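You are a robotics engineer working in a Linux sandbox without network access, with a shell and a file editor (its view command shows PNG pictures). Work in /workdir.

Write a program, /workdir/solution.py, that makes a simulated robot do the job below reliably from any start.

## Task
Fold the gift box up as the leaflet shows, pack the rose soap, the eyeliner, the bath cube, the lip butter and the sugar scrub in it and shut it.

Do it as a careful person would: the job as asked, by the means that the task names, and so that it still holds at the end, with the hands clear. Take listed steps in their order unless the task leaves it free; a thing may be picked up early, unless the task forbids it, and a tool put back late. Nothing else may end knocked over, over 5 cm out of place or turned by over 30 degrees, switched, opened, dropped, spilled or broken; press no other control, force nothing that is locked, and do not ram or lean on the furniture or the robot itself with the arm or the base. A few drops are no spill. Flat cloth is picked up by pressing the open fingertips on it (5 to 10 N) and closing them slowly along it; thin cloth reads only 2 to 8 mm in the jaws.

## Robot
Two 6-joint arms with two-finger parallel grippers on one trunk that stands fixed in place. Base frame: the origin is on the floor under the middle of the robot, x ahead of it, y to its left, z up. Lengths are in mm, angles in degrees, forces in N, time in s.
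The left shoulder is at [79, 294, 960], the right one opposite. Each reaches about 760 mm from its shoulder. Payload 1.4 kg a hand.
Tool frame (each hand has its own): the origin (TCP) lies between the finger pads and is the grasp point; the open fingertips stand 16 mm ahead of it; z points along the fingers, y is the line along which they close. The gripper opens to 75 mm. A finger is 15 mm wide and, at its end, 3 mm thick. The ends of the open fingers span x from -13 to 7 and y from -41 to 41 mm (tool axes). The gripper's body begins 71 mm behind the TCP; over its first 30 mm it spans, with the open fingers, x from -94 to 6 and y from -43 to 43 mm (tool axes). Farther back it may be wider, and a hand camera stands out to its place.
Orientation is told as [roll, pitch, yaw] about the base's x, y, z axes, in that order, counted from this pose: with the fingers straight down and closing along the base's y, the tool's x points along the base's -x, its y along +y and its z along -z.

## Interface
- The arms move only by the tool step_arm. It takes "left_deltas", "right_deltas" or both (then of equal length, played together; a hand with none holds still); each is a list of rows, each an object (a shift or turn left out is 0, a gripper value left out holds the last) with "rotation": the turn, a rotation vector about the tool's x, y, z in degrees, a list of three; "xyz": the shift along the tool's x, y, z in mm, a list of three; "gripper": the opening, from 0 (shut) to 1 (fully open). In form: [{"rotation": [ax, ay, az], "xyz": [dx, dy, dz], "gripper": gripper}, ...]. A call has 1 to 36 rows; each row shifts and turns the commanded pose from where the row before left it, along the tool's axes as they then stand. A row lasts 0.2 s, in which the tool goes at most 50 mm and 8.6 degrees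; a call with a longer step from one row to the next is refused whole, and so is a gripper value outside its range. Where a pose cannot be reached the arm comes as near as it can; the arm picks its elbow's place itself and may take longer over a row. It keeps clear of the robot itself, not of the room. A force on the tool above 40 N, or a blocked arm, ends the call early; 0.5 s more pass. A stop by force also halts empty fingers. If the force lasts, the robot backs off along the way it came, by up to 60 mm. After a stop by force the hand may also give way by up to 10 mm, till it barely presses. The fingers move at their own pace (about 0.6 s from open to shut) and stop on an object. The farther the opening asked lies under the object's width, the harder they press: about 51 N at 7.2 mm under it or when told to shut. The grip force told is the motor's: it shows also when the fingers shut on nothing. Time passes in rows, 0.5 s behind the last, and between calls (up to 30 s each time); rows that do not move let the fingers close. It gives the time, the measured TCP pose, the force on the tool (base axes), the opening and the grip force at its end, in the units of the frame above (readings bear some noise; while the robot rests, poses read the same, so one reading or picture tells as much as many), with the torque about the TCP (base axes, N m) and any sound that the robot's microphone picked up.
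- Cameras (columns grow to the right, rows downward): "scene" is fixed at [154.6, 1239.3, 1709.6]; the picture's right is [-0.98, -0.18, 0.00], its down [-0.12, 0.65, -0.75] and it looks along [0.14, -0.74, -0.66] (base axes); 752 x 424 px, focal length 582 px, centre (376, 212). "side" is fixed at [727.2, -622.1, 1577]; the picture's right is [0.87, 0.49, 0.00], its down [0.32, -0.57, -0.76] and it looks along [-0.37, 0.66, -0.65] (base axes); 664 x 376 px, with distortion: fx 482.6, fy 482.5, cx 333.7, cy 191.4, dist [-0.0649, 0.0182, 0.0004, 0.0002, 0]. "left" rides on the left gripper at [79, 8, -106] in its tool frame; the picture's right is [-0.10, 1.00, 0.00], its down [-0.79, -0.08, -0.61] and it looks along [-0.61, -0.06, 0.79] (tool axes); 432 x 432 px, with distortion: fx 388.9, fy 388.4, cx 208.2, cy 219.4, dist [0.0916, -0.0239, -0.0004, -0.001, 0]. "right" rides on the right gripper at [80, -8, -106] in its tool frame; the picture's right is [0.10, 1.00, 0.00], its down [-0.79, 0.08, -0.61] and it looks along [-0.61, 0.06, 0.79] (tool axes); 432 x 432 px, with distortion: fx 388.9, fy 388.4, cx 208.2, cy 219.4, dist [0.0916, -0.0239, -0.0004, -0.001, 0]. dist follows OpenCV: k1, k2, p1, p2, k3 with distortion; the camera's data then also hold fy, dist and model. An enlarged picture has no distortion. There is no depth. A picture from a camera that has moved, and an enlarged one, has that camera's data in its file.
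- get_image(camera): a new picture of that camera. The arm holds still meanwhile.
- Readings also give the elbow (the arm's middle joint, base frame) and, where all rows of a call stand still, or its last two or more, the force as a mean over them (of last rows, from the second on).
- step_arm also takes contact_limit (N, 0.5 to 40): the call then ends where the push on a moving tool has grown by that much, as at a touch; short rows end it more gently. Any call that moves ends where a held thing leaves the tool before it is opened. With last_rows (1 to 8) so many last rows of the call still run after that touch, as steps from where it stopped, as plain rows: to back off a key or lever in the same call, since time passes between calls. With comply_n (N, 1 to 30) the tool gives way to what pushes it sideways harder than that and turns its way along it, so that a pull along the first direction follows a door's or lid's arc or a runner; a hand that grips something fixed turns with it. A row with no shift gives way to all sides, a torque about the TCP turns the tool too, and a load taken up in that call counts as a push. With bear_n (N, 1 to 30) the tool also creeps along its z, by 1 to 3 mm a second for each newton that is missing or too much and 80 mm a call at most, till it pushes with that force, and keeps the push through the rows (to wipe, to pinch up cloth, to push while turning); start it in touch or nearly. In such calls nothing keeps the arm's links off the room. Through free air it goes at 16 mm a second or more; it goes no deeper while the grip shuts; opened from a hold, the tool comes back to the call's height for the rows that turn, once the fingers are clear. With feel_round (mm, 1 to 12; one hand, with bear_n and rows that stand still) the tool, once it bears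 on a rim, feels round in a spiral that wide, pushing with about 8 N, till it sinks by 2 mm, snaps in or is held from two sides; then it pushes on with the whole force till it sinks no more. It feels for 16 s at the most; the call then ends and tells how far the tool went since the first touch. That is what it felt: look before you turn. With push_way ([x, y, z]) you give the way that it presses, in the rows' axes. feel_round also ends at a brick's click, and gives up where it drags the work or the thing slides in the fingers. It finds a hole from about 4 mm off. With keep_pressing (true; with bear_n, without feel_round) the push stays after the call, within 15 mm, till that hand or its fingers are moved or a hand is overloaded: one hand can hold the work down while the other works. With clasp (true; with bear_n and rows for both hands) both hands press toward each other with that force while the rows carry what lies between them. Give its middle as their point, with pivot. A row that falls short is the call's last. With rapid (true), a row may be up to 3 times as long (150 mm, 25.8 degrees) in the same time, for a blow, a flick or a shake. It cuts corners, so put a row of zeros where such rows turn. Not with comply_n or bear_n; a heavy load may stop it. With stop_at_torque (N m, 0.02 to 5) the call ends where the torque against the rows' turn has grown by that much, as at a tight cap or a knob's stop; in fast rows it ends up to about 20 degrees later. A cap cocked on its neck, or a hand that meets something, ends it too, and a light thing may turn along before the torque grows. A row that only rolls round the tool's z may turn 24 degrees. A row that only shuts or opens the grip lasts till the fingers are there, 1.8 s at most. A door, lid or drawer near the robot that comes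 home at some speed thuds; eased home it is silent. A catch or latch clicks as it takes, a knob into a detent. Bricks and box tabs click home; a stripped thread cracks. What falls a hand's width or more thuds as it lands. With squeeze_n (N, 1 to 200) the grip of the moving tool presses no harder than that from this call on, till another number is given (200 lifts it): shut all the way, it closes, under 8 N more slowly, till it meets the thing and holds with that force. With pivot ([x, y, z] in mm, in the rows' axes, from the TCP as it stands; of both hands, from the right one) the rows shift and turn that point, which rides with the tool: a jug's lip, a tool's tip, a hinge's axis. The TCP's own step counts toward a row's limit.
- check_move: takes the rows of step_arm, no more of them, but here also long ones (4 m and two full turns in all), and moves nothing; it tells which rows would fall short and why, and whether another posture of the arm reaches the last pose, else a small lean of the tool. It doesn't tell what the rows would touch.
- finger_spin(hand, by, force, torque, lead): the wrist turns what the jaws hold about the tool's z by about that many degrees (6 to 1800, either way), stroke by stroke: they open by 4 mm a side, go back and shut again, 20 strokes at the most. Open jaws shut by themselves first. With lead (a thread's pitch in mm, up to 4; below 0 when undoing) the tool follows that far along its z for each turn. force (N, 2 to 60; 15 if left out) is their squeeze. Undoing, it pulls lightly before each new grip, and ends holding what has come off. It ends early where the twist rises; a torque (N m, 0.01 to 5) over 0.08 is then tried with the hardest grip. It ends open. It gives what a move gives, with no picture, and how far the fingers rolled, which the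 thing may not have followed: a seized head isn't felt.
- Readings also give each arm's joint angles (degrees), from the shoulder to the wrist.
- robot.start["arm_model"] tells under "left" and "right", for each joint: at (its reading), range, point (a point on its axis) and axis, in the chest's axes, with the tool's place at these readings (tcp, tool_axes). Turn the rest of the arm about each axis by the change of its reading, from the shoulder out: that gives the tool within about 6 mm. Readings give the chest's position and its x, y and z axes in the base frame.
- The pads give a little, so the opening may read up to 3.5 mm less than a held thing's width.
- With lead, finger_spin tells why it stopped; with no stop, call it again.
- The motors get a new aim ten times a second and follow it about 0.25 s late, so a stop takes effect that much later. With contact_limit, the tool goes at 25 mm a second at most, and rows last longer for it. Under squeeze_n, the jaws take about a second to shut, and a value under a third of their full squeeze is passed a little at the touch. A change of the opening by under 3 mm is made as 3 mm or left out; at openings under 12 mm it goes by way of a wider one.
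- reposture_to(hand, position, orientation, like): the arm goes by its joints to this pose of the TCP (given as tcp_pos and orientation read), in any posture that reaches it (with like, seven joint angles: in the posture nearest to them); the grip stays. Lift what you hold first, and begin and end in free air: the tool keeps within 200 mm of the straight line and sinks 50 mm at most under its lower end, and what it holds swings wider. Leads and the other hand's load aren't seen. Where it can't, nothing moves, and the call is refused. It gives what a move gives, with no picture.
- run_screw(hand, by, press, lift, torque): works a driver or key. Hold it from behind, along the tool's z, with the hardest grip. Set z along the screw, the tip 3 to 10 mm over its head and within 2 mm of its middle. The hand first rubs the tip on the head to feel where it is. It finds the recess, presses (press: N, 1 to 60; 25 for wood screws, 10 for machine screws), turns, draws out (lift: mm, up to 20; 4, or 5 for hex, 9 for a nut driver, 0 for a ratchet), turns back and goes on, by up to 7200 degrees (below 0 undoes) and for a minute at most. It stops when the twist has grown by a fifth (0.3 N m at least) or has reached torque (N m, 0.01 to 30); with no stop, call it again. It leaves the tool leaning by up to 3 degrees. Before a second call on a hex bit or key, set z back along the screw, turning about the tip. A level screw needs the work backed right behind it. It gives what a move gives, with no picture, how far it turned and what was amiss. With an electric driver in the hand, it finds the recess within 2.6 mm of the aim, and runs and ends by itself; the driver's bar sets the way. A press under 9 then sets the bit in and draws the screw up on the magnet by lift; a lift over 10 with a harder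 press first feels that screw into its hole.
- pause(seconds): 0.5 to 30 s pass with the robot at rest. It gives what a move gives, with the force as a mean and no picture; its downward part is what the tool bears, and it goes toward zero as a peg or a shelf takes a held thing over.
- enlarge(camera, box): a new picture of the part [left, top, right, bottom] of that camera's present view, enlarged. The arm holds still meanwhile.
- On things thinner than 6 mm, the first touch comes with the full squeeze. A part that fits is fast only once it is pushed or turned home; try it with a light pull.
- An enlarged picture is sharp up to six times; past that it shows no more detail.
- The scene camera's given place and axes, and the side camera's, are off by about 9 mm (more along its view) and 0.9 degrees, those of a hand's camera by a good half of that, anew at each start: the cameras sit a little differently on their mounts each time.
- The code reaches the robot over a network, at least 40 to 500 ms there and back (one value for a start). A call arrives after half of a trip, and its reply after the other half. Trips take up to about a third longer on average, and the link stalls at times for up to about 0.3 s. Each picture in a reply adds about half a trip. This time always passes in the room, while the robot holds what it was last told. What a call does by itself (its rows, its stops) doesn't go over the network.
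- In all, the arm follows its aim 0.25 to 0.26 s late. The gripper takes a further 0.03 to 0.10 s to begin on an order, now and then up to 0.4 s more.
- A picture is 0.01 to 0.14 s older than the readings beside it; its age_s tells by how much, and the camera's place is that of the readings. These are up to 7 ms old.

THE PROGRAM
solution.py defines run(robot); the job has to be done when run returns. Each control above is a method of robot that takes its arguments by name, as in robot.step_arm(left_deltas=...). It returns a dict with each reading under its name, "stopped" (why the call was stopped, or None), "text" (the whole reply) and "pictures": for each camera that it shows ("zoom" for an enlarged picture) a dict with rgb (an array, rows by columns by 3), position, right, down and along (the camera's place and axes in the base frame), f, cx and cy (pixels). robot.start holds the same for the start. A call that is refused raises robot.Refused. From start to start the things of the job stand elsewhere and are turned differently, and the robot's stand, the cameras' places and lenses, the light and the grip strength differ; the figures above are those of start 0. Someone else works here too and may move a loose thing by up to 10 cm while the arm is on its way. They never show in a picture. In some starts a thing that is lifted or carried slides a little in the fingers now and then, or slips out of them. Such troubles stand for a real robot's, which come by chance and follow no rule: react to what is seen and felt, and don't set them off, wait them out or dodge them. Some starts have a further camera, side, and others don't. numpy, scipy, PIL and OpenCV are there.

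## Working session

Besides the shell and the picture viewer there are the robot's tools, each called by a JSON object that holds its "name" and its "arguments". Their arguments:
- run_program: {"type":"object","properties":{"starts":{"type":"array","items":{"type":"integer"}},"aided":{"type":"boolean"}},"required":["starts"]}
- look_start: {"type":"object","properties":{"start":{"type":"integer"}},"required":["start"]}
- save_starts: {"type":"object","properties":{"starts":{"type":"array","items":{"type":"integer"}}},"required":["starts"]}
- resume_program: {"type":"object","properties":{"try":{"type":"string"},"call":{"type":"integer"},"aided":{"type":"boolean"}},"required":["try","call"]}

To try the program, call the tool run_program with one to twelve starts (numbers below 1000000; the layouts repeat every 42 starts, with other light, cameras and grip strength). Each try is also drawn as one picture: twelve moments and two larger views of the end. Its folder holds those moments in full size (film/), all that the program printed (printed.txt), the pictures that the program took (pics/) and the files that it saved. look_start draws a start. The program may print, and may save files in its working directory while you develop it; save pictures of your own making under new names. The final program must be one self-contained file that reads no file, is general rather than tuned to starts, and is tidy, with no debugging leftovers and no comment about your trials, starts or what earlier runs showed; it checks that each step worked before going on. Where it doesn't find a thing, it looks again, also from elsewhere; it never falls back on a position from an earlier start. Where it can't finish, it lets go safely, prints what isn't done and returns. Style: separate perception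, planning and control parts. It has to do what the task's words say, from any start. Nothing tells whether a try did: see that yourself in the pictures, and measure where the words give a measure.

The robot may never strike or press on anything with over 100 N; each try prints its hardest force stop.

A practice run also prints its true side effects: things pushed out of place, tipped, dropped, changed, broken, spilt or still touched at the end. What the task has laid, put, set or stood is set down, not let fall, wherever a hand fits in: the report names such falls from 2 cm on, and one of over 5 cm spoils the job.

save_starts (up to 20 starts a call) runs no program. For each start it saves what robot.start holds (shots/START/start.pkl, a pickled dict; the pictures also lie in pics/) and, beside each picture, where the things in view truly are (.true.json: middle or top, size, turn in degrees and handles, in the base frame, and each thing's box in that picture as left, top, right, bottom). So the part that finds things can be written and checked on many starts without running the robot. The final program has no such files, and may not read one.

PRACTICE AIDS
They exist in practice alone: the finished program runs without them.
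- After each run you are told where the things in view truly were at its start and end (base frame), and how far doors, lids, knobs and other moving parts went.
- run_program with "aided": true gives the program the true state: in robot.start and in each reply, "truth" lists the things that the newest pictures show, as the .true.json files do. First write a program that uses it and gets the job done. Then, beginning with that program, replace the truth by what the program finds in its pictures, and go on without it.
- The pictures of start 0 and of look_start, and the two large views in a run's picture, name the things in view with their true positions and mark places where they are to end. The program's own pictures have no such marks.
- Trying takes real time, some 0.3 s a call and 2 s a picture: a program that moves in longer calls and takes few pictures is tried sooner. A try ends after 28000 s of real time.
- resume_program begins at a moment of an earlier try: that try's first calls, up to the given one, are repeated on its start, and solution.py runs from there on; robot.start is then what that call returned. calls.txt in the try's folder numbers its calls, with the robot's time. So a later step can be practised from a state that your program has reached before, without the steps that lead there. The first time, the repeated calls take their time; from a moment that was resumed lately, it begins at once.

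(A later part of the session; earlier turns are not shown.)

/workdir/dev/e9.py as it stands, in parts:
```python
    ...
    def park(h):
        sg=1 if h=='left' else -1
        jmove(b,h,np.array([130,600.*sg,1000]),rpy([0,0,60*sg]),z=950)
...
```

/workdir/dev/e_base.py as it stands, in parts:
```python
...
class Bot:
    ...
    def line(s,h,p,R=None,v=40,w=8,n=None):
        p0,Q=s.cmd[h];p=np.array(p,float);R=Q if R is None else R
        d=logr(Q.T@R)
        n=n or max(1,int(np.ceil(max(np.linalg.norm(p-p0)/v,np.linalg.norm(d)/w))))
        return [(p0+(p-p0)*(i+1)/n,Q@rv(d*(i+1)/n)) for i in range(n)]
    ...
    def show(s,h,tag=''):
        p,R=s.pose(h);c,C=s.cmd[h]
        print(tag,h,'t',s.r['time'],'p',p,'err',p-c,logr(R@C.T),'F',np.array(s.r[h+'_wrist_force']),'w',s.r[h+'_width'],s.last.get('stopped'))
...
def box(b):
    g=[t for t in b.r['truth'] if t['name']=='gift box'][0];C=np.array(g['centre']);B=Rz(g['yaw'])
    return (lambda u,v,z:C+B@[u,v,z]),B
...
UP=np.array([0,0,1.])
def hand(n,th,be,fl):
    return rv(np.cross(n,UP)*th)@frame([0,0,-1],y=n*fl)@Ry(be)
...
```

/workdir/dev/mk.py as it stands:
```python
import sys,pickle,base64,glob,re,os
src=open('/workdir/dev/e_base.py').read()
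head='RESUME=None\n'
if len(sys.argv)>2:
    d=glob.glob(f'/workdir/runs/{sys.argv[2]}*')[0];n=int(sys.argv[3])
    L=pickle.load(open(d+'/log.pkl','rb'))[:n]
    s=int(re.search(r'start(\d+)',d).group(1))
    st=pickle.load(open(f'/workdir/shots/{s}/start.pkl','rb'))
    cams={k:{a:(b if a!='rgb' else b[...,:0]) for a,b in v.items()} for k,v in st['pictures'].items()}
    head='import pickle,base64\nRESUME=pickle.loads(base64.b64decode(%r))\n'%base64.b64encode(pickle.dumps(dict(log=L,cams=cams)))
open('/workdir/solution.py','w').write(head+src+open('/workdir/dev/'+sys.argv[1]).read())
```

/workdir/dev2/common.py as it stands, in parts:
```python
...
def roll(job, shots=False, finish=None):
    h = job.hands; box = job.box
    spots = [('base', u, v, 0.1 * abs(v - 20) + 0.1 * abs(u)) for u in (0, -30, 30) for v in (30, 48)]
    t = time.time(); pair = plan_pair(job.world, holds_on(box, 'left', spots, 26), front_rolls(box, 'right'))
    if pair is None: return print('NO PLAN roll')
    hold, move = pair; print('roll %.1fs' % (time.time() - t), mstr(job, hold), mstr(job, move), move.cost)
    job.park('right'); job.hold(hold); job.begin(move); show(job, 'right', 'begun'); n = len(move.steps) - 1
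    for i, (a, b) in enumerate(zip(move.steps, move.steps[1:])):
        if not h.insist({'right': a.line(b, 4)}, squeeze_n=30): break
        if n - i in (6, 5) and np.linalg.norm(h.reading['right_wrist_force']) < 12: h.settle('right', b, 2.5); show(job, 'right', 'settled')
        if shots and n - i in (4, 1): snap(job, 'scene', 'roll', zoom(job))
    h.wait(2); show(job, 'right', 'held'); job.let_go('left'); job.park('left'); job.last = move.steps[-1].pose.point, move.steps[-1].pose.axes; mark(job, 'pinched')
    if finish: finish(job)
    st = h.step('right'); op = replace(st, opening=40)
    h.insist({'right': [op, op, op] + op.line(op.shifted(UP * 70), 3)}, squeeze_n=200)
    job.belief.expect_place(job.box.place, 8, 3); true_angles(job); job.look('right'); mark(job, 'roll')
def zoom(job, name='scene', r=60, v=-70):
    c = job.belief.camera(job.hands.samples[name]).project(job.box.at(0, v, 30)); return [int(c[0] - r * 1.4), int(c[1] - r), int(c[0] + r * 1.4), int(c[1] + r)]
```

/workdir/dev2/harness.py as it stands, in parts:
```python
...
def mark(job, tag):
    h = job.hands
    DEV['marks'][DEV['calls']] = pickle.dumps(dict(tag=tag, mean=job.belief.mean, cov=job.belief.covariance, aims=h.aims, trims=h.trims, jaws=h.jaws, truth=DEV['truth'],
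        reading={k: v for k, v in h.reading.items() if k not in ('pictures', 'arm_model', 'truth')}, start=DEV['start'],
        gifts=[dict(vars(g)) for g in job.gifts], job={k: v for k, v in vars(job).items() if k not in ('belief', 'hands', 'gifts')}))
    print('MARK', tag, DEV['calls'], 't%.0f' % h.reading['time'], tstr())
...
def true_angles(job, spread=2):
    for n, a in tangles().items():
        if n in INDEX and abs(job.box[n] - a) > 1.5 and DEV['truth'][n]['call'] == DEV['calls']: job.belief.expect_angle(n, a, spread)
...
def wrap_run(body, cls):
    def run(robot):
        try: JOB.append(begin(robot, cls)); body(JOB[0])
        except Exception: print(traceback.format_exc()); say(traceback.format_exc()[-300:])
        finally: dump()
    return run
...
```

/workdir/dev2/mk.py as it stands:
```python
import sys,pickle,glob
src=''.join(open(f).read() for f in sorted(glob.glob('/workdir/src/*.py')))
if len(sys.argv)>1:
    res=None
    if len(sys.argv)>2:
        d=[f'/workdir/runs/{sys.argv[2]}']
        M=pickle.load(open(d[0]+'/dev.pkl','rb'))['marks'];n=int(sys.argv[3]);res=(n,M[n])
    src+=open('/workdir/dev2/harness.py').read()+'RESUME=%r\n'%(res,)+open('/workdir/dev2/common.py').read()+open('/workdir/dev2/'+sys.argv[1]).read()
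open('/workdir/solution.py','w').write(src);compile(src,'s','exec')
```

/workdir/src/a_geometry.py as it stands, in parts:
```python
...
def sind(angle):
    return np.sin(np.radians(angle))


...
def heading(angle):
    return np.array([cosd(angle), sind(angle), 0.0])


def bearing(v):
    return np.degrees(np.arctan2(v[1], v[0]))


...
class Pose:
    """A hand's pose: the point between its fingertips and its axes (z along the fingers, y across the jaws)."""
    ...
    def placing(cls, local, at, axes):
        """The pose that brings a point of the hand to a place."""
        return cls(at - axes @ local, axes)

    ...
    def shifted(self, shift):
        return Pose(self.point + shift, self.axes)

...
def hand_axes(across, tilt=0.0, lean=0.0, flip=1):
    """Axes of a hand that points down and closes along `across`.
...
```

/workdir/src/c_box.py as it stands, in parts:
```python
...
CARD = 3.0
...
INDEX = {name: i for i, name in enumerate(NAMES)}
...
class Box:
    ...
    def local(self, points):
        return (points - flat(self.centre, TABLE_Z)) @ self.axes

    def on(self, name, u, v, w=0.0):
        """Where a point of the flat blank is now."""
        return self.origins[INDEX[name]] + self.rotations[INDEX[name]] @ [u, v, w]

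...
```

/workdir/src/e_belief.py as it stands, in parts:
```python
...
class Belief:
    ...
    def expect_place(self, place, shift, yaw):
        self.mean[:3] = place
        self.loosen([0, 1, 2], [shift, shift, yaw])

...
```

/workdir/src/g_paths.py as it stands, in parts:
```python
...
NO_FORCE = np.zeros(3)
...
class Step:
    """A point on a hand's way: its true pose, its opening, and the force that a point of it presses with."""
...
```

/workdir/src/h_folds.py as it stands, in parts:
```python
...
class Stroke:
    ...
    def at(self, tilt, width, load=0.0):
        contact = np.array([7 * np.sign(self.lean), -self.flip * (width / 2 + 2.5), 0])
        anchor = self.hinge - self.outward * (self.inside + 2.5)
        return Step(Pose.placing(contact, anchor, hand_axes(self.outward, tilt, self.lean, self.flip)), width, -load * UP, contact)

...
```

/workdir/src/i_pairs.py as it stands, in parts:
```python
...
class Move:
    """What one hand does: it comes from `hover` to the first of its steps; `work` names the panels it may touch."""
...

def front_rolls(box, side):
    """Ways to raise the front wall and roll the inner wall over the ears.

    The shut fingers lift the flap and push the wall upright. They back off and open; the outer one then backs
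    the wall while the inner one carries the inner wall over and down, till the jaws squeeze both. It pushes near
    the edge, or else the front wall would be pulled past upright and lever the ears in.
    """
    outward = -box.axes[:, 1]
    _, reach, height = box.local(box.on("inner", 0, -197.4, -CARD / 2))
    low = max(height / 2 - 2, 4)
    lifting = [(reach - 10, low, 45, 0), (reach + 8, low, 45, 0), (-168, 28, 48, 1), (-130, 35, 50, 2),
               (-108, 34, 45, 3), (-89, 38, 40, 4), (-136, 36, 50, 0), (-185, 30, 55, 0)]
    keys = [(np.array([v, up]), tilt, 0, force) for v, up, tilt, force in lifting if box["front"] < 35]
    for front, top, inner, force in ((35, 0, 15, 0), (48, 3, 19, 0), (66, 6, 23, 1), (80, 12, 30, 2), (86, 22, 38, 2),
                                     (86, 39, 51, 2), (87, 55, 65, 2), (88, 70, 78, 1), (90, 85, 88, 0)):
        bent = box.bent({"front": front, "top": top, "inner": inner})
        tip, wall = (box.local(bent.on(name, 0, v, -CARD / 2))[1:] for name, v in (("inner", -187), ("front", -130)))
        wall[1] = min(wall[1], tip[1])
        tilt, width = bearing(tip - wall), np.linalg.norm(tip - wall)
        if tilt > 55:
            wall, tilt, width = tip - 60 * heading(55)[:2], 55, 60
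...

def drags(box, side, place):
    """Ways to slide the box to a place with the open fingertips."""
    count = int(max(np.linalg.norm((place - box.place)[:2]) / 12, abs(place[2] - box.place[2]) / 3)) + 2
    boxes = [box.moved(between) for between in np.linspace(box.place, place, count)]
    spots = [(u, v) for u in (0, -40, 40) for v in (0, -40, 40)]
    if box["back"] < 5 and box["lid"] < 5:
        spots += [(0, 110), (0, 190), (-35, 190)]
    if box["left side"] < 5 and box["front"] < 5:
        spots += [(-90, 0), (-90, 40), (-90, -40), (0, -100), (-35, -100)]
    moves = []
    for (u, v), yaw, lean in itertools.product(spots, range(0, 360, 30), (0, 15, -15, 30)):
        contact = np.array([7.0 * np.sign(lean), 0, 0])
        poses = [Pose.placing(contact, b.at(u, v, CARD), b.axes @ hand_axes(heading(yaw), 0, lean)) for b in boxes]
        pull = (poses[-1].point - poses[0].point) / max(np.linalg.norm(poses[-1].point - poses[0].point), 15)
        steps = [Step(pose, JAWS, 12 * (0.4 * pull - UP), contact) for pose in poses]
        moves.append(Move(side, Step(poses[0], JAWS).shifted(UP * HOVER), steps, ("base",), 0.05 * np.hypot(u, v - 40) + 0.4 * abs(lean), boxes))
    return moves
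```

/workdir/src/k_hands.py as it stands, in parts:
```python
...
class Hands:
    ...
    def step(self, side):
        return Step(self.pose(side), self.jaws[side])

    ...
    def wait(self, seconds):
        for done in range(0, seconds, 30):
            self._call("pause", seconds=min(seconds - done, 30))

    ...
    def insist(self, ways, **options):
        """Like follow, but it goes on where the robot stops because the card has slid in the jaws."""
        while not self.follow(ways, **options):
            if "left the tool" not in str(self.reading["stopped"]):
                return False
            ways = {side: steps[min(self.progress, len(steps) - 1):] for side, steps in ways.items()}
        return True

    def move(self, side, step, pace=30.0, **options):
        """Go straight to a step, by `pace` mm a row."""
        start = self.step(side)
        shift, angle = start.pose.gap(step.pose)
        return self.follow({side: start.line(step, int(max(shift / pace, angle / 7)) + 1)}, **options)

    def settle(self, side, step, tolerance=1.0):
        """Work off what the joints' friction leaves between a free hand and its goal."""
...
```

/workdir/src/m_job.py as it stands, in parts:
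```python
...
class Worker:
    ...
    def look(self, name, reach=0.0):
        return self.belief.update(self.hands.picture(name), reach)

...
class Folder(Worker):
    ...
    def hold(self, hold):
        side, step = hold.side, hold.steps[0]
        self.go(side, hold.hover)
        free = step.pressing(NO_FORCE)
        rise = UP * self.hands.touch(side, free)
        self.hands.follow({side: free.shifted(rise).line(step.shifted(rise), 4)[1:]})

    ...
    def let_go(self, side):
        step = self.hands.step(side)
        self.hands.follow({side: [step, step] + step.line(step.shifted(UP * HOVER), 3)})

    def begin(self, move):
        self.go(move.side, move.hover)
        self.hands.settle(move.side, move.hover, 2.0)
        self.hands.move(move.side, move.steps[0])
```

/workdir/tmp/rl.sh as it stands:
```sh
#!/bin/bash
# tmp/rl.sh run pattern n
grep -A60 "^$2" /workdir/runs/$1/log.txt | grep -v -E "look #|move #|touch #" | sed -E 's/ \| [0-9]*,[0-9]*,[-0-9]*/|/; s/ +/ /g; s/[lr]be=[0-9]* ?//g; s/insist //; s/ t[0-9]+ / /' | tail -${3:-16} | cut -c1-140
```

```bash
cd /workdir
python3 - <<'E'
import re
p='/workdir/src/i_pairs.py';s=open(p).read()
a=s.index("    keys = [(np.array([v, up]), tilt, 0, force)");b=s.index("def drags(")
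new='''    keys = [(np.array([v, up]), tilt, 0, push, 0) for v, up, tilt, push in lifting if box["front"] < 35]
    for front, top, inner, radius, push, load in ROLL:
        bent = box.bent({"front": front, "top": top, "inner": inner})
        tip, wall = (box.local(bent.on(name, 0, v, -CARD / 2))[1:] for name, v in (("inner", -146.3 - radius), ("front", -130)))
        wall[1] = min(max(wall[1], tip[1] - 0.42 * (tip - wall)[0]) if load else wall[1], tip[1] - 0.016 * load * (tip - wall)[0])
        tilt, width = bearing(tip - wall), np.linalg.norm(tip - wall)
        if tilt > 55:
            wall, tilt, width = tip - 60 * heading(55)[:2], 55, 60
        keys.append((wall, tilt, width, push, load))
    moves = []
    for u, lean, flip in itertools.product((0, -12, 12), (0, 15, -15, 30, -30), (1, -1)):
        steps = []
        for wall, tilt, width, push, load in keys:
            contact = Y * flip * width / 2
            pose = Pose.placing(contact, box.at(u, *wall), hand_axes(outward, -tilt, lean, flip))
            steps.append(Step(pose, width, -push * outward - load * UP, -contact if load else contact))
        moves.append(Move(side, steps[0].shifted(UP * 45), steps + [replace(steps[-1], opening=0)],
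                          ("front", "top", "inner", "left front ear", "right front ear"), 0.2 * abs(u) + 0.4 * abs(lean)))
    return moves


'''
s=s[:a]+new+s[b:]
s=s.replace('''def front_rolls(box, side):''','''# Angles of the front wall, its top and the inner wall; how far out the finger bears on that; push inward and down.
ROLL = ((35, 0, 15, 41, 0, 0), (48, 3, 19, 41, 0, 0), (66, 6, 23, 41, 1, 0), (80, 12, 30, 41, 2, 0), (86, 22, 38, 41, 2, 0),
        (87, 39, 48, 41, 2, 3), (88, 47, 42, 28, 2, 6), (88, 58, 34, 17, 2, 11), (88, 72, 27, 10, 2, 18), (88, 85, 27, 9, 2, 24),
        (88, 87, 42, 15, 2, 16), (88, 88, 60, 25, 2, 8), (89, 88, 72, 38, 2, 3), (90, 90, 88, 41, 0, 0))


def front_rolls(box, side):''')
open(p,'w').write(s)
p='/workdir/dev2/common.py';s=open(p).read()
a=s.index("    job.park('right'); job.hold(hold); job.begin(move)");b=s.index("def zoom(")
s=s[:a]+'''    job.park('right'); job.hold(hold); job.begin(move); show(job, 'right', 'begun'); n = len(move.steps) - len(ROLL) - 2
    for i, (a, b) in enumerate(zip(move.steps, move.steps[1:])):
        if not h.insist({'right': a.line(b, 4)}, squeeze_n=30): break
        if i - n in (4,) and np.linalg.norm(h.reading['right_wrist_force']) < 12: h.settle('right', b, 2.5); show(job, 'right', 'settled')
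        if i - n == 5: job.rollmove = [(s.pose.point, s.pose.axes, s.opening, s.force, s.contact) for s in move.steps]; mark(job, 'level')
    h.wait(2); show(job, 'right', 'held'); mark(job, 'pinched')
    if finish: finish(job)
    st = h.step('right'); op = replace(st, opening=60)
    h.insist({'right': [op, op, op] + op.line(op.shifted(UP * 70), 3)}, squeeze_n=200); job.let_go('left')
    job.belief.expect_place(job.box.place, 8, 3); true_angles(job); job.look('right'); mark(job, 'roll')
'''+s[b:]
open(p,'w').write(s)
E
cat > dev2/x7.py <<'E'
def body(job):
    roll(job)
run = wrap_run(body, Folder)
E
python3 dev2/mk.py x7.py 036_start4 218 && python3 tmp/fake.py 4 && grep -v "look #" tmp/log.txt | cut -c1-90 | tail -32
```

```text
  touch #223 t478 l [ 2.8 42.4  3.7] tilt-0.0 F [-5  2  0] w0.0/0 g0 | 418,120,4 
  hold #227 t482 l [-27.3  69.  -24.1] tilt-2.1 F [-5  2  0] w0.0/0 g0 | 418,120,4 
  begun #230 t488 r [   0.4 -206.6    3.7] tilt-45.0 F [ 0 -1  0] w0.0/0 g41 | 418,120,4 
  insist #231 t490 r [   0.3 -188.5    3.6] tilt-45.0 F [ 0 -1  0] w0.0/0 g41 | 418,120,4 
  insist #232 t491 r [  -0.7 -165.6   29.5] tilt-48.7 F [ 0 -1  0] w0.0/0 g41 | 418,120,4 
  insist #233 t493 r [  -1.8 -125.5   38.1] tilt-51.2 F [ 0 -1  0] w0.0/0 g41 | 418,120,4 
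  insist #234 t494 r [  -3.  -100.4   39.1] tilt-46.9 F [ 0 -1  0] w0.0/0 g41 | 418,120,4 
  insist #235 t496 r [ -4.2 -77.7  45.2] tilt-42.8 F [ 0 -1  0] w0.0/0 g41 | 418,120,4 
  insist #236 t497 r [  -0.5 -135.6   35.6] tilt-50.0 F [ 0 -1  0] w0.0/0 g41 | 418,120,4 
  insist #237 t499 r [   0.3 -185.2   29.7] tilt-55.0 F [ 0 -1  0] w0.0/0 g41 | 418,120,4 
  insist #238 t500 r [   0.1 -180.3   41.5] tilt-55.0 F [ 0 -1  0] w60.0/60 g41 | 418,120,
  insist #239 t502 r [  -0.3 -158.7   59.4] tilt-55.0 F [ 0 -1  0] w60.0/60 g41 | 418,120,
  insist #240 t503 r [  -1.6 -122.9   74.5] tilt-55.6 F [ 0 -1  0] w60.0/60 g41 | 418,120,
  insist #241 t505 r [ -2.9 -87.9  74.8] tilt56.1 F [ 0 -1  0] w60.0/60 g41 | 418,120,4 
  insist #242 t506 r [ -3.3 -67.7  68.5] tilt49.4 F [ 0 -1  0] w54.0/54 g41 | 418,120,4 
  settled #243 t507 r [  0.6 -74.4  64.4] tilt-47.9 F [ 0 -1  0] w54.0/54 g41 | 418,120,4 
  insist #244 t509 r [ -0.4 -74.2  50. ] tilt-21.0 F [ 0 -1  0] w49.5/49 g41 | 418,120,4 
MARK level 244 t509 418,120,4 
  insist #245 t510 r [  0.2 -84.8  43.5] tilt-19.3 F [ 0 -1  0] w36.7/37 g41 | 418,120,4 
  insist #246 t512 r [  0.8 -98.8  34.7] tilt-16.5 F [ 0 -1  0] w25.8/26 g41 | 418,120,4 
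  insist #247 t513 r [   1.5 -114.7   22.2] tilt-12.7 F [ 0 -1  0] w19.2/19 g41 | 418,120,
  insist #248 t515 r [   1.8 -126.8   10.1] tilt-9.2 F [ 0 -1  0] w19.2/19 g41 | 418,120,4
  insist #249 t516 r [   1.2 -103.3   21.2] tilt-7.5 F [ 0 -1  0] w19.2/19 g41 | 418,120,4
  insist #250 t518 r [ -0.6 -87.2  22.5] tilt-5.0 F [ 0 -1  0] w23.4/23 g41 | 418,120,4 
  insist #251 t519 r [ -2.8 -80.8  14.3] tilt-2.3 F [ 0 -1  0] w23.4/23 g41 | 418,120,4 
  insist #252 t521 r [ -4.1 -93.9  10.8] tilt2.0 F [ 0 -1  0] w11.2/11 g41 | 418,120,4 
  insist #253 t522 r [ -4.1 -93.9  10.8] tilt2.0 F [ 0 -1  0] w0.0/0 g41 | 418,120,4 
  held #254 t522 r [ -4.1 -93.9  10.8] tilt2.0 F [ 0 -1  0] w0.0/0 g41 | 418,120,4 
MARK pinched 254 t522 418,120,4 
  insist #255 t524 r [ -19.6 -112.9   77.5] tilt4.9 F [ 0 -1  0] w60.0/60 g41 | 418,120,4 
  let_go #256 t526 l [-28.6  69.1  48.4] tilt-2.2 F [-5  2  0] w0.0/0 g0 | 418,120,4 
MARK roll 256 t526 418,120,4 
```

```bash
cd /workdir; python3 - <<'E'
p='/workdir/src/i_pairs.py';s=open(p).read()
a=s.index("        wall[1] = min(max(wall[1]");b=s.index("        tilt, width = bearing(tip - wall)")
s=s[:a]+"        wall[1] = min(wall[1] + min(0.5 * load, 4), tip[1] - 0.008 * load * (tip - wall)[0])\n"+s[b:]
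open(p,'w').write(s)
E
python3 dev2/mk.py x7.py 036_start4 218 && python3 tmp/fake.py 4 && grep -v "look #" tmp/log.txt | cut -c1-70 | tail -16 | head -9
```

```text
  insist #244 t510 r [ -0.4 -74.2  49.9] tilt-21.2 F [ 0 -1  0] w49.5/
MARK level 244 t510 418,120,4 
  insist #245 t511 r [  0.2 -84.8  43.4] tilt-19.4 F [ 0 -1  0] w36.8/
  insist #246 t513 r [  0.9 -99.6  33.4] tilt-17.9 F [ 0 -1  0] w26.2/
  insist #247 t514 r [   1.5 -116.1   20.4] tilt-14.1 F [ 0 -1  0] w19
  insist #248 t516 r [   2.3 -118.2   16.9] tilt-4.9 F [ 0 -1  0] w19.
  insist #249 t517 r [  1.1 -97.   24.8] tilt-2.4 F [ 0 -1  0] w19.5/1
  insist #250 t519 r [ -1.4 -86.   23.1] tilt-1.8 F [ 0 -1  0] w23.2/2
  insist #251 t520 r [ -4.1 -81.5  13.9] tilt-0.8 F [ 0 -1  0] w23.2/2
```

{"name": "resume_program", "arguments": {"try": "036_start4", "call": 218, "aided": true}}

```text
start 4: the program ran to its end; ended at 539 s after 39 calls; force stops 0; side effects: none; picture: runs/039_start4/film.png
truly, at the start (base frame, mm): gift box middle [408.0, 129.0, 741.0], turned 10.0 degrees; rose soap middle [372.0, -152.0, 750.0], turned -37.0 degrees; gift box inside top [408.0, 131.0, 743.0], turned 10.0 degrees; eyeliner middle [457.0, -295.0, 749.0], turned -119.0 degrees; bath cube middle [518.0, -200.0, 750.0], turned 8.0 degrees; lip butter middle [617.0, -216.0, 749.0], turned -14.0 degrees; sugar scrub middle [325.0, -222.0, 750.0], turned 90.0 degrees; gift box left side middle [301.0, 111.0, 741.0], turned to -0.0 degrees (shut 90.0, open 0.0); gift box left front ear middle [321.0, 0.0, 741.0], turned to -0.0 degrees (shut 90.0, open 0.0); gift box front wall middle [428.0, 18.0, 741.0], turned to -0.0 degrees (shut 90.0, open 0.0); gift box left back ear middle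 [282.0, 221.0, 741.0], turned to 0.0 degrees (shut 90.0, open 0.0); gift box wall top middle [433.0, -12.0, 741.0], turned to -0.0 degrees (shut 90.0, open 0.0); gift box back wall middle [388.0, 241.0, 741.0], turned to -0.0 degrees (shut 90.0, open 0.0); gift box inner wall middle [438.0, -41.0, 741.0], turned to -0.0 degrees (shut 90.0, open 0.0); gift box right side middle [514.0, 148.0, 741.0], turned to -0.0 degrees (shut 90.0, open 0.0); gift box right front ear middle [534.0, 37.0, 741.0], turned to -0.0 degrees (shut 90.0, open 0.0)
truly, at the end (base frame, mm): gift box middle [420.0, 117.0, 742.0], turned 4.0 degrees; rose soap middle [372.0, -152.0, 750.0], turned -37.0 degrees; gift box inside top [420.0, 119.0, 743.0], turned 4.0 degrees; eyeliner middle [457.0, -295.0, 749.0], turned -119.0 degrees; bath cube middle [518.0, -200.0, 750.0], turned 8.0 degrees; lip butter middle [617.0, -216.0, 749.0], turned -14.0 degrees; sugar scrub middle [325.0, -222.0, 750.0], turned 90.0 degrees; gift box inner wall middle [426.0, 22.0, 799.0], turned to 76.4 degrees (shut 90.0, open 0.0); gift box wall top middle [427.0, -2.0, 787.0], turned to 31.8 degrees (shut 90.0, open 0.0); gift box front wall middle [426.0, 15.0, 763.0], turned to 52.1 degrees (shut 90.0, open 0.0); gift box left front ear middle [370.0, 30.0, 771.0], turned to 88.3 degrees (shut 90.0, open 0.0); gift box right front ear middle [480.0, 37.0, 771.0], turned to 88.1 degrees (shut 90.0, open 0.0); gift box left back ear middle [359.0, 199.0, 771.0], turned to 85.2 degrees (shut 90.0, open 0.0); gift box right back ear middle [469.0, 207.0, 771.0], turned to 84.4 degrees (shut 90.0, open 0.0); gift box left side middle [335.0, 112.0, 768.0], turned to 83.2 degrees (shut 90.0, open 0.0); gift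 box right side middle [503.0, 123.0, 768.0], turned to 84.8 degrees (shut 90.0, open 0.0)
truly, parts that move: gift box left side turns from 90 (shut) to 0 (open) degrees: -0 at the start, -0 to 88.5 on the way, 83.2 at the end; gift box left front ear turns from 90 (shut) to 0 (open) degrees: -0 at the start, -0 to 91.9 on the way, 88.3 at the end; gift box front wall turns from 90 (shut) to 0 (open) degrees: -0 at the start, -0 to 90.7 on the way, 52.1 at the end; gift box left back ear turns from 90 (shut) to 0 (open) degrees: 0 at the start, 0 to 85.3 on the way, 85.2 at the end; gift box wall top turns from 90 (shut) to 0 (open) degrees: -0 at the start, -0.3 to 58.5 on the way, 31.8 at the end; gift box back wall turns from 90 (shut) to 0 (open) degrees: -0 at the start, -0 to -0 on the way, -0 at the end; gift box inner wall turns from 90 (shut) to 0 (open) degrees: -0 at the start, -0 to 132.1 on the way, 76.4 at the end; gift box right side turns from 90 (shut) to 0 (open) degrees: -0 at the start, -0 to 88.5 on the way, 84.8 at the end
```

```bash
cd /workdir; bash tmp/rl.sh 039_start4 "roll" 26
```

```text
 #232 r [ -0.8 -136.9 34. ] tilt-49.6 F [1 1 1] w0.0/0 g42| fro=42 inn=19 lfe=91 ls=83 rfe=89 rs=85 top=2
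 #233 r [ 0.1 -184.4 28.8] tilt-54.6 F [-1 0 1] w0.0/0 g42| fro=42 inn=19 lfe=91 ls=83 rfe=89 rs=85 top=2
 #234 r [ -0.2 -180.6 38.7] tilt-54.9 F [ 2 0 -1] w60.5/60 g0| fro=42 inn=19 lfe=91 ls=83 rfe=89 rs=85 top=2
 #235 r [ -1.4 -159.3 56. ] tilt-54.7 F [ 2 0 -2] w60.5/60 g0| fro=47 inn=19 lfe=91 ls=83 rfe=89 rs=85 top=2
 #236 r [ -2.7 -125.1 70.3] tilt-55.1 F [-1 -1 -1] w60.5/60 g0| fro=68 inn=20 lfe=91 ls=83 rfe=89 rs=85 top=3
 #237 r [ -0.8 -90.8 74.5] tilt56.0 F [-2 -3 2] w60.5/60 g0| fro=85 inn=24 lfe=91 ls=83 rfe=89 rs=85 top=5
 #238 r [ -0.6 -71.9 68.1] tilt49.3 F [-3 -4 2] w55.4/54 g0| fro=91 inn=36 lfe=92 ls=83 rfe=92 rs=85 top=12
 settled #241 r [ 0.1 -72.5 65.1] tilt-48.3 F [-2 0 3] w55.6/54 g1| fro=91 inn=39 lfe=92 ls=83 rfe=92 rs=85 top=12
 #242 r [ 1.1 -71.1 52.9] tilt-21.9 F [0 0 3] w50.8/50 g0| fro=91 inn=74 lfe=92 ls=83 rfe=92 rs=85 top=16
MARK level 242 418,120,4 fro=91 inn=74 lfe=92 ls=83 rfe=92 rs=85 top=16
 #243 r [ 2.8 -77.6 48.6] tilt-20.6 F [2 3 5] w37.2/37 g2| fro=81 inn=100 lfe=88 ls=84 rfe=89 rs=85 top=12
 STOP 244 stopped in row 4 (right hand): the held thing left the tool; the commanded pose is now the []
 #244 r [ 1.9 -77.8 45.3] tilt-23.1 F [-2 0 2] w25.3/25 g3| fro=87 inn=115 lfe=89 ls=86 rfe=89 rs=86 top=10
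 #246 r [ 2.5 -80.2 38.4] tilt-22.7 F [1 6 8] w20.9/19 g3| fro=90 inn=132 lfe=90 ls=87 rfe=90 rs=87 top=16
 #247 r [ 2.7 -79.3 31.9] tilt-14.4 F [-1 5 8] w20.7/19 g3| fro=90 inn=131 lfe=90 ls=88 rfe=90 rs=88 top=21
 #248 r [ 4.2 -79.7 29.5] tilt-6.0 F [-5 -2 2] w17.9/19 g10| fro=90 inn=129 lfe=90 ls=88 rfe=90 rs=88 top=29
 #249 r [ 3.1 -77.1 27. ] tilt-4.0 F [-4 -3 2] w23.1/23 g2| fro=90 inn=129 lfe=90 ls=88 rfe=90 rs=88 top=24
 #250 r [ 0.9 -75.8 20.8] tilt-2.2 F [ 1 -2 7] w23.3/23 g3| fro=90 inn=130 lfe=90 ls=88 rfe=90 rs=88 top=26
 STOP 251 stopped in row 4 (right hand): the held thing left the tool; the commanded pose is now the []
 #251 r [ 2.4 -80.9 16.6] tilt-0.6 F [-2 0 1] w11.6/12 g4| fro=90 inn=121 lfe=90 ls=88 rfe=90 rs=88 top=54
 #253 r [ 1. -81.1 15.4] tilt-0.0 F [-2 -2 3] w8.5/0 g30| fro=90 inn=121 lfe=90 ls=88 rfe=90 rs=88 top=58
 held #254 r [ 1. -81.1 15.4] tilt-0.0 F [-2 -1 3] w8.5/0 g31| fro=90 inn=121 lfe=90 ls=88 rfe=90 rs=88 top=58
MARK pinched 254 419,119,4 fro=90 inn=121 lfe=90 ls=88 rfe=90 rs=88 top=58
 #255 r [-12.6 -91.5 88.2] tilt0.7 F [-2 -2 0] w60.0/60 g0| fro=52 inn=76 lfe=88 ls=83 rfe=88 rs=85 top=32
 let_go #256 l [ 10.7 28.5 116.9] tilt-3.3 F [ 1 1 -2] w0.0/0 g41| fro=52 inn=76 lfe=88 ls=83 rfe=88 rs=85 top=32
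MARK roll 257 420,117,4 fro=52 inn=76 lfe=88 ls=83 rfe=88 rs=85 top=32
```

```bash
cd /workdir
python3 - <<'E'
p='/workdir/src/i_pairs.py';s=open(p).read()
a=s.index("# Angles of the front wall, its top");b=s.index("def drags(")
new='''# Angles of the front wall, its top and the inner wall; how far out the finger bears on that; tilt and opening of the hand.
ROLL = ((50, 3, 20, 20, 42, 0), (70, 3, 20, 18, 30, 0), (88, 4, 22, 17, 15, 0), (91, 13, 38, 17, 10, 22), (91, 35, 38, 19, 8, 36),
        (91, 58, 38, 21, 5, 42), (90, 80, 38, 23, 0, 42), (90, 88, 50, 27, 0, 38), (90, 88, 65, 33, 0, 32), (90, 89, 78, 39, 0, 23),
        (90, 90, 88, 41, 0, 13))
CREASE = 120.0  # the moment at which a long crease yields, in N mm


def front_rolls(box, side):
    """Ways to raise the front wall and roll the inner wall over the ears.

    The shut fingers lift the flap and carry it up. Then the jaws open: the inner finger wipes the inner wall over and
    down, starting near its root so that the wall's top bends first, and the outer one comes down behind the wall.
    """
    outward = -box.axes[:, 1]
    _, reach, height = box.local(box.on("inner", 0, -197.4, -CARD / 2))
    low = max(height / 2 - 2, 4)
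    keys = [(box.at(0, v, up), NO_FORCE, tilt, 0) for v, up, tilt in ((reach - 10, low, 45), (reach + 8, low, 45), (-168, 28, 48))]
    for front, top, inner, radius, tilt, opening in ROLL:
        bent = box.bent({"front": front, "top": top, "inner": inner})
        force = np.array([0, -0.5, 1]) * CREASE / (radius + 7) if opening else UP * CREASE / (radius + 60)
        keys.append((bent.on("inner", 0, -146.3 - radius, -CARD / 2 - 2.5 * max(sind(front + top + inner - tilt), 0)),
                     bent.rotations[INDEX["inner"]] @ force, tilt, opening))
    moves = []
    for u, lean, flip in itertools.product((0, -12, 12), (0, 15, -15, 30, -30), (1, -1)):
        steps = []
        for point, force, tilt, opening in keys:
            contact = np.array([7 * np.sign(lean), -flip * opening / 2, 0])
            pose = Pose.placing(contact, point + u * box.axes[:, 0], hand_axes(outward, -tilt, lean, flip))
            steps.append(Step(pose, opening, force, contact))
        moves.append(Move(side, steps[0].shifted(UP * 45), steps + [replace(steps[-1], opening=0)],
                          ("front", "top", "inner", "left front ear", "right front ear"), 0.2 * abs(u) + 0.4 * abs(lean)))
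    return moves


'''
s=s[:a]+new+s[b:]
open(p,'w').write(s)
p='/workdir/dev2/common.py';s=open(p).read()
a=s.index("        if i - n in (4,)");b=s.index("    h.wait(2); show(job, 'right', 'held')")
s=s[:a]+s[b:]
open(p,'w').write(s)
E
python3 dev2/mk.py x7.py 036_start4 218 && python3 tmp/fake.py 4 && grep -v "look #" tmp/log.txt | cut -c1-70 | tail -21 | head -16
```

```text
  hold #227 t482 l [-56.2  69.3 -21.7] tilt1.9 F [-5  2  0] w0.0/0 g0 
  begun #230 t488 r [ -11.6 -206.6    3.7] tilt-45.0 F [ 0 -1  0] w0.0
  insist #231 t489 r [ -11.7 -188.5    3.6] tilt-45.0 F [ 0 -1  0] w0.
  insist #232 t491 r [ -12.1 -167.8   27.7] tilt-48.0 F [ 0 -1  0] w0.
  insist #233 t492 r [ -14.3 -128.1   69.6] tilt-43.4 F [ 0 -1  0] w0.
  insist #234 t494 r [ -15.3 -103.6   78.4] tilt-31.2 F [ 0 -1  0] w0.
  insist #235 t495 r [-16.6 -79.1  78.7] tilt-16.1 F [ 0 -1  0] w0.0/0
  insist #236 t497 r [-18.1 -64.1  73.8] tilt-14.1 F [ 0 -1  0] w22.0/
  insist #237 t498 r [-17.  -70.9  62.4] tilt-10.0 F [ 0 -1  0] w36.0/
  insist #238 t500 r [-16.3 -77.5  49.4] tilt-4.9 F [ 0 -1  0] w42.0/4
  insist #239 t501 r [-16.7 -85.1  39.2] tilt1.6 F [ 0 -1  0] w42.0/42
  insist #240 t503 r [-16.2 -90.2  29.4] tilt2.7 F [ 0 -1  0] w38.0/38
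  insist #241 t504 r [-16.1 -91.6  20.8] tilt3.0 F [ 0 -1  0] w32.0/32
  insist #242 t506 r [-16.  -93.5  12.8] tilt3.0 F [ 0 -1  0] w23.0/23
  insist #243 t507 r [-15.9 -96.2  10. ] tilt3.0 F [ 0 -1  0] w13.0/13
  insist #244 t509 r [-15.9 -96.2  10. ] tilt3.0 F [ 0 -1  0] w0.0/0 g
```

{"name": "resume_program", "arguments": {"try": "036_start4", "call": 218, "aided": true}}

```text
start 4: the program ran to its end; ended at 520 s after 28 calls; force stops 0; side effects: none; picture: runs/040_start4/film.png
truly, at the start (base frame, mm): gift box middle [408.0, 129.0, 741.0], turned 10.0 degrees; rose soap middle [372.0, -152.0, 750.0], turned -37.0 degrees; gift box inside top [408.0, 131.0, 743.0], turned 10.0 degrees; eyeliner middle [457.0, -295.0, 749.0], turned -119.0 degrees; bath cube middle [518.0, -200.0, 750.0], turned 8.0 degrees; lip butter middle [617.0, -216.0, 749.0], turned -14.0 degrees; sugar scrub middle [325.0, -222.0, 750.0], turned 90.0 degrees; gift box left side middle [301.0, 111.0, 741.0], turned to -0.0 degrees (shut 90.0, open 0.0); gift box left front ear middle [321.0, 0.0, 741.0], turned to -0.0 degrees (shut 90.0, open 0.0); gift box front wall middle [428.0, 18.0, 741.0], turned to -0.0 degrees (shut 90.0, open 0.0); gift box left back ear middle [282.0, 221.0, 741.0], turned to 0.0 degrees (shut 90.0, open 0.0); gift box wall top middle [433.0, -12.0, 741.0], turned to -0.0 degrees (shut 90.0, open 0.0); gift box back wall middle [388.0, 241.0, 741.0], turned to -0.0 degrees (shut 90.0, open 0.0); gift box inner wall middle [438.0, -41.0, 741.0], turned to -0.0 degrees (shut 90.0, open 0.0); gift box right side middle [514.0, 148.0, 741.0], turned to -0.0 degrees (shut 90.0, open 0.0); gift box right front ear middle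 [534.0, 37.0, 741.0], turned to -0.0 degrees (shut 90.0, open 0.0)
truly, at the end (base frame, mm): gift box middle [420.0, 113.0, 742.0], turned 4.0 degrees; rose soap middle [372.0, -152.0, 750.0], turned -37.0 degrees; gift box inside top [420.0, 115.0, 743.0], turned 4.0 degrees; eyeliner middle [457.0, -295.0, 749.0], turned -119.0 degrees; bath cube middle [518.0, -200.0, 750.0], turned 8.0 degrees; lip butter middle [617.0, -216.0, 749.0], turned -14.0 degrees; sugar scrub middle [325.0, -222.0, 750.0], turned 90.0 degrees; gift box inner wall middle [427.0, 17.0, 801.0], turned to 70.8 degrees (shut 90.0, open 0.0); gift box wall top middle [429.0, -6.0, 787.0], turned to 32.5 degrees (shut 90.0, open 0.0); gift box left front ear middle [371.0, 25.0, 771.0], turned to 88.3 degrees (shut 90.0, open 0.0); gift box front wall middle [428.0, 10.0, 762.0], turned to 51.9 degrees (shut 90.0, open 0.0); gift box right front ear middle [481.0, 33.0, 771.0], turned to 88.2 degrees (shut 90.0, open 0.0); gift box left back ear middle [358.0, 194.0, 771.0], turned to 85.2 degrees (shut 90.0, open 0.0); gift box right back ear middle [469.0, 203.0, 771.0], turned to 84.4 degrees (shut 90.0, open 0.0); gift box left side middle [336.0, 107.0, 768.0], turned to 83.1 degrees (shut 90.0, open 0.0); gift box right side middle [504.0, 119.0, 768.0], turned to 84.8 degrees (shut 90.0, open 0.0)
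truly, parts that move: gift box left side turns from 90 (shut) to 0 (open) degrees: -0 at the start, -0 to 87.9 on the way, 83.1 at the end; gift box left front ear turns from 90 (shut) to 0 (open) degrees: -0 at the start, -0 to 104.3 on the way, 88.3 at the end; gift box front wall turns from 90 (shut) to 0 (open) degrees: -0 at the start, -0 to 91.9 on the way, 51.9 at the end; gift box left back ear turns from 90 (shut) to 0 (open) degrees: 0 at the start, 0 to 85.3 on the way, 85.2 at the end; gift box wall top turns from 90 (shut) to 0 (open) degrees: -0 at the start, -0.3 to 58.8 on the way, 32.5 at the end; gift box back wall turns from 90 (shut) to 0 (open) degrees: -0 at the start, -0 to -0 on the way, -0 at the end; gift box inner wall turns from 90 (shut) to 0 (open) degrees: -0 at the start, -0 to 120.8 on the way, 70.8 at the end; gift box right side turns from 90 (shut) to 0 (open) degrees: -0 at the start, -0 to 87.9 on the way, 84.8 at the end
```

```bash
cd /workdir; bash tmp/rl.sh 040_start4 "roll" 26
```

```text
roll 0.6s l at [-27 42 6] z [ 0.2 -0.4 -0.9] x [-0.4 0.8 -0.5] r at [ -11 -206 4] z [ 0. 0.7 -0.7] x [-1. 0. -0.] 2.4000000000000004
 hold #225 l [-25.2 42.8 6.3] tilt-0.5 F [-1 0 24] w0.0/0 g41| lfe=91 ls=83 rfe=88 rs=85
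 begun #227 r [ -12.6 -207.4 3.9] tilt-45.0 F [0 1 2] w0.0/0 g42| inn=13 lfe=91 ls=83 rfe=88 rs=85
 #228 r [ -12.9 -189.4 3.8] tilt-45.2 F [-1 0 1] w0.0/0 g42| inn=13 lfe=91 ls=83 rfe=88 rs=85
 #229 r [ -12.5 -173.9 23.1] tilt-46.5 F [-3 -3 0] w0.0/0 g42| fro=4 inn=29 lfe=91 ls=83 rfe=88 rs=85 top=7
 #230 r [ -12.3 -135.3 63.9] tilt-41.8 F [ 0 -2 -1] w0.0/0 g42| fro=40 inn=33 lfe=91 ls=83 rfe=88 rs=85 top=10
 #231 r [ -14.2 -110.7 75.2] tilt-30.1 F [-4 -4 1] w0.0/0 g42| fro=64 inn=28 lfe=91 ls=83 rfe=88 rs=85 top=7
 #232 r [-14.5 -85.7 78.6] tilt-15.4 F [ 1 -1 2] w0.0/0 g42| fro=84 inn=27 lfe=91 ls=83 rfe=89 rs=85 top=7
 #233 r [-14.4 -79.2 73. ] tilt-11.5 F [-1 -6 2] w21.8/22 g0| fro=92 inn=38 lfe=101 ls=83 rfe=105 rs=84 top=14
 #234 r [-14.2 -76.6 66. ] tilt-9.7 F [4 0 5] w36.2/36 g0| fro=92 inn=44 lfe=104 ls=83 rfe=109 rs=84 top=29
 #235 r [-12.6 -76.8 56.9] tilt-6.5 F [-4 -4 8] w42.2/42 g0| fro=92 inn=45 lfe=103 ls=83 rfe=107 rs=84 top=48
 #236 r [-13.1 -75.7 57.4] tilt-2.2 F [ 5 1 18] w42.2/42 g0| fro=92 inn=60 lfe=101 ls=83 rfe=105 rs=84 top=41
 #237 r [-14.8 -76.2 53.6] tilt-2.2 F [ 0 0 23] w38.2/38 g0| fro=91 inn=69 lfe=100 ls=84 rfe=103 rs=85 top=38
 #238 r [-11.6 -76.9 26.7] tilt-0.5 F [3 4 4] w32.5/32 g1| fro=89 inn=100 lfe=89 ls=86 rfe=89 rs=86 top=53
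 #239 r [-12.5 -75.8 18.3] tilt-0.9 F [-1 3 4] w23.0/23 g1| fro=89 inn=107 lfe=90 ls=87 rfe=90 rs=87 top=54
 STOP 240 stopped in row 4 (right hand): the held thing left the tool; the commanded pose is now the []
 #240 r [-11.2 -81.4 11.9] tilt-0.5 F [ 0 2 -1] w11.7/12 g3| fro=90 inn=119 lfe=90 ls=88 rfe=90 rs=88 top=57
 #242 r [-10.9 -84.7 11.1] tilt0.4 F [-4 1 -1] w8.3/0 g38| fro=90 inn=121 lfe=90 ls=88 rfe=90 rs=88 top=59
 held #243 r [-10.7 -85. 11. ] tilt0.5 F [-3 1 0] w8.3/0 g38| fro=90 inn=121 lfe=90 ls=88 rfe=90 rs=88 top=59
MARK pinched 243 419,118,4 fro=90 inn=121 lfe=90 ls=88 rfe=90 rs=88 top=59
 #244 r [-12. -86.6 80.1] tilt0.9 F [-4 -2 0] w60.4/60 g0| fro=52 inn=71 lfe=88 ls=83 rfe=88 rs=85 top=32
 let_go #245 l [ -1.6 25.3 106.2] tilt3.3 F [-2 1 0] w0.0/0 g41| fro=52 inn=71 lfe=88 ls=83 rfe=88 rs=85 top=32
MARK roll 246 420,113,4 fro=52 inn=71 lfe=88 ls=83 rfe=88 rs=85 top=32
```

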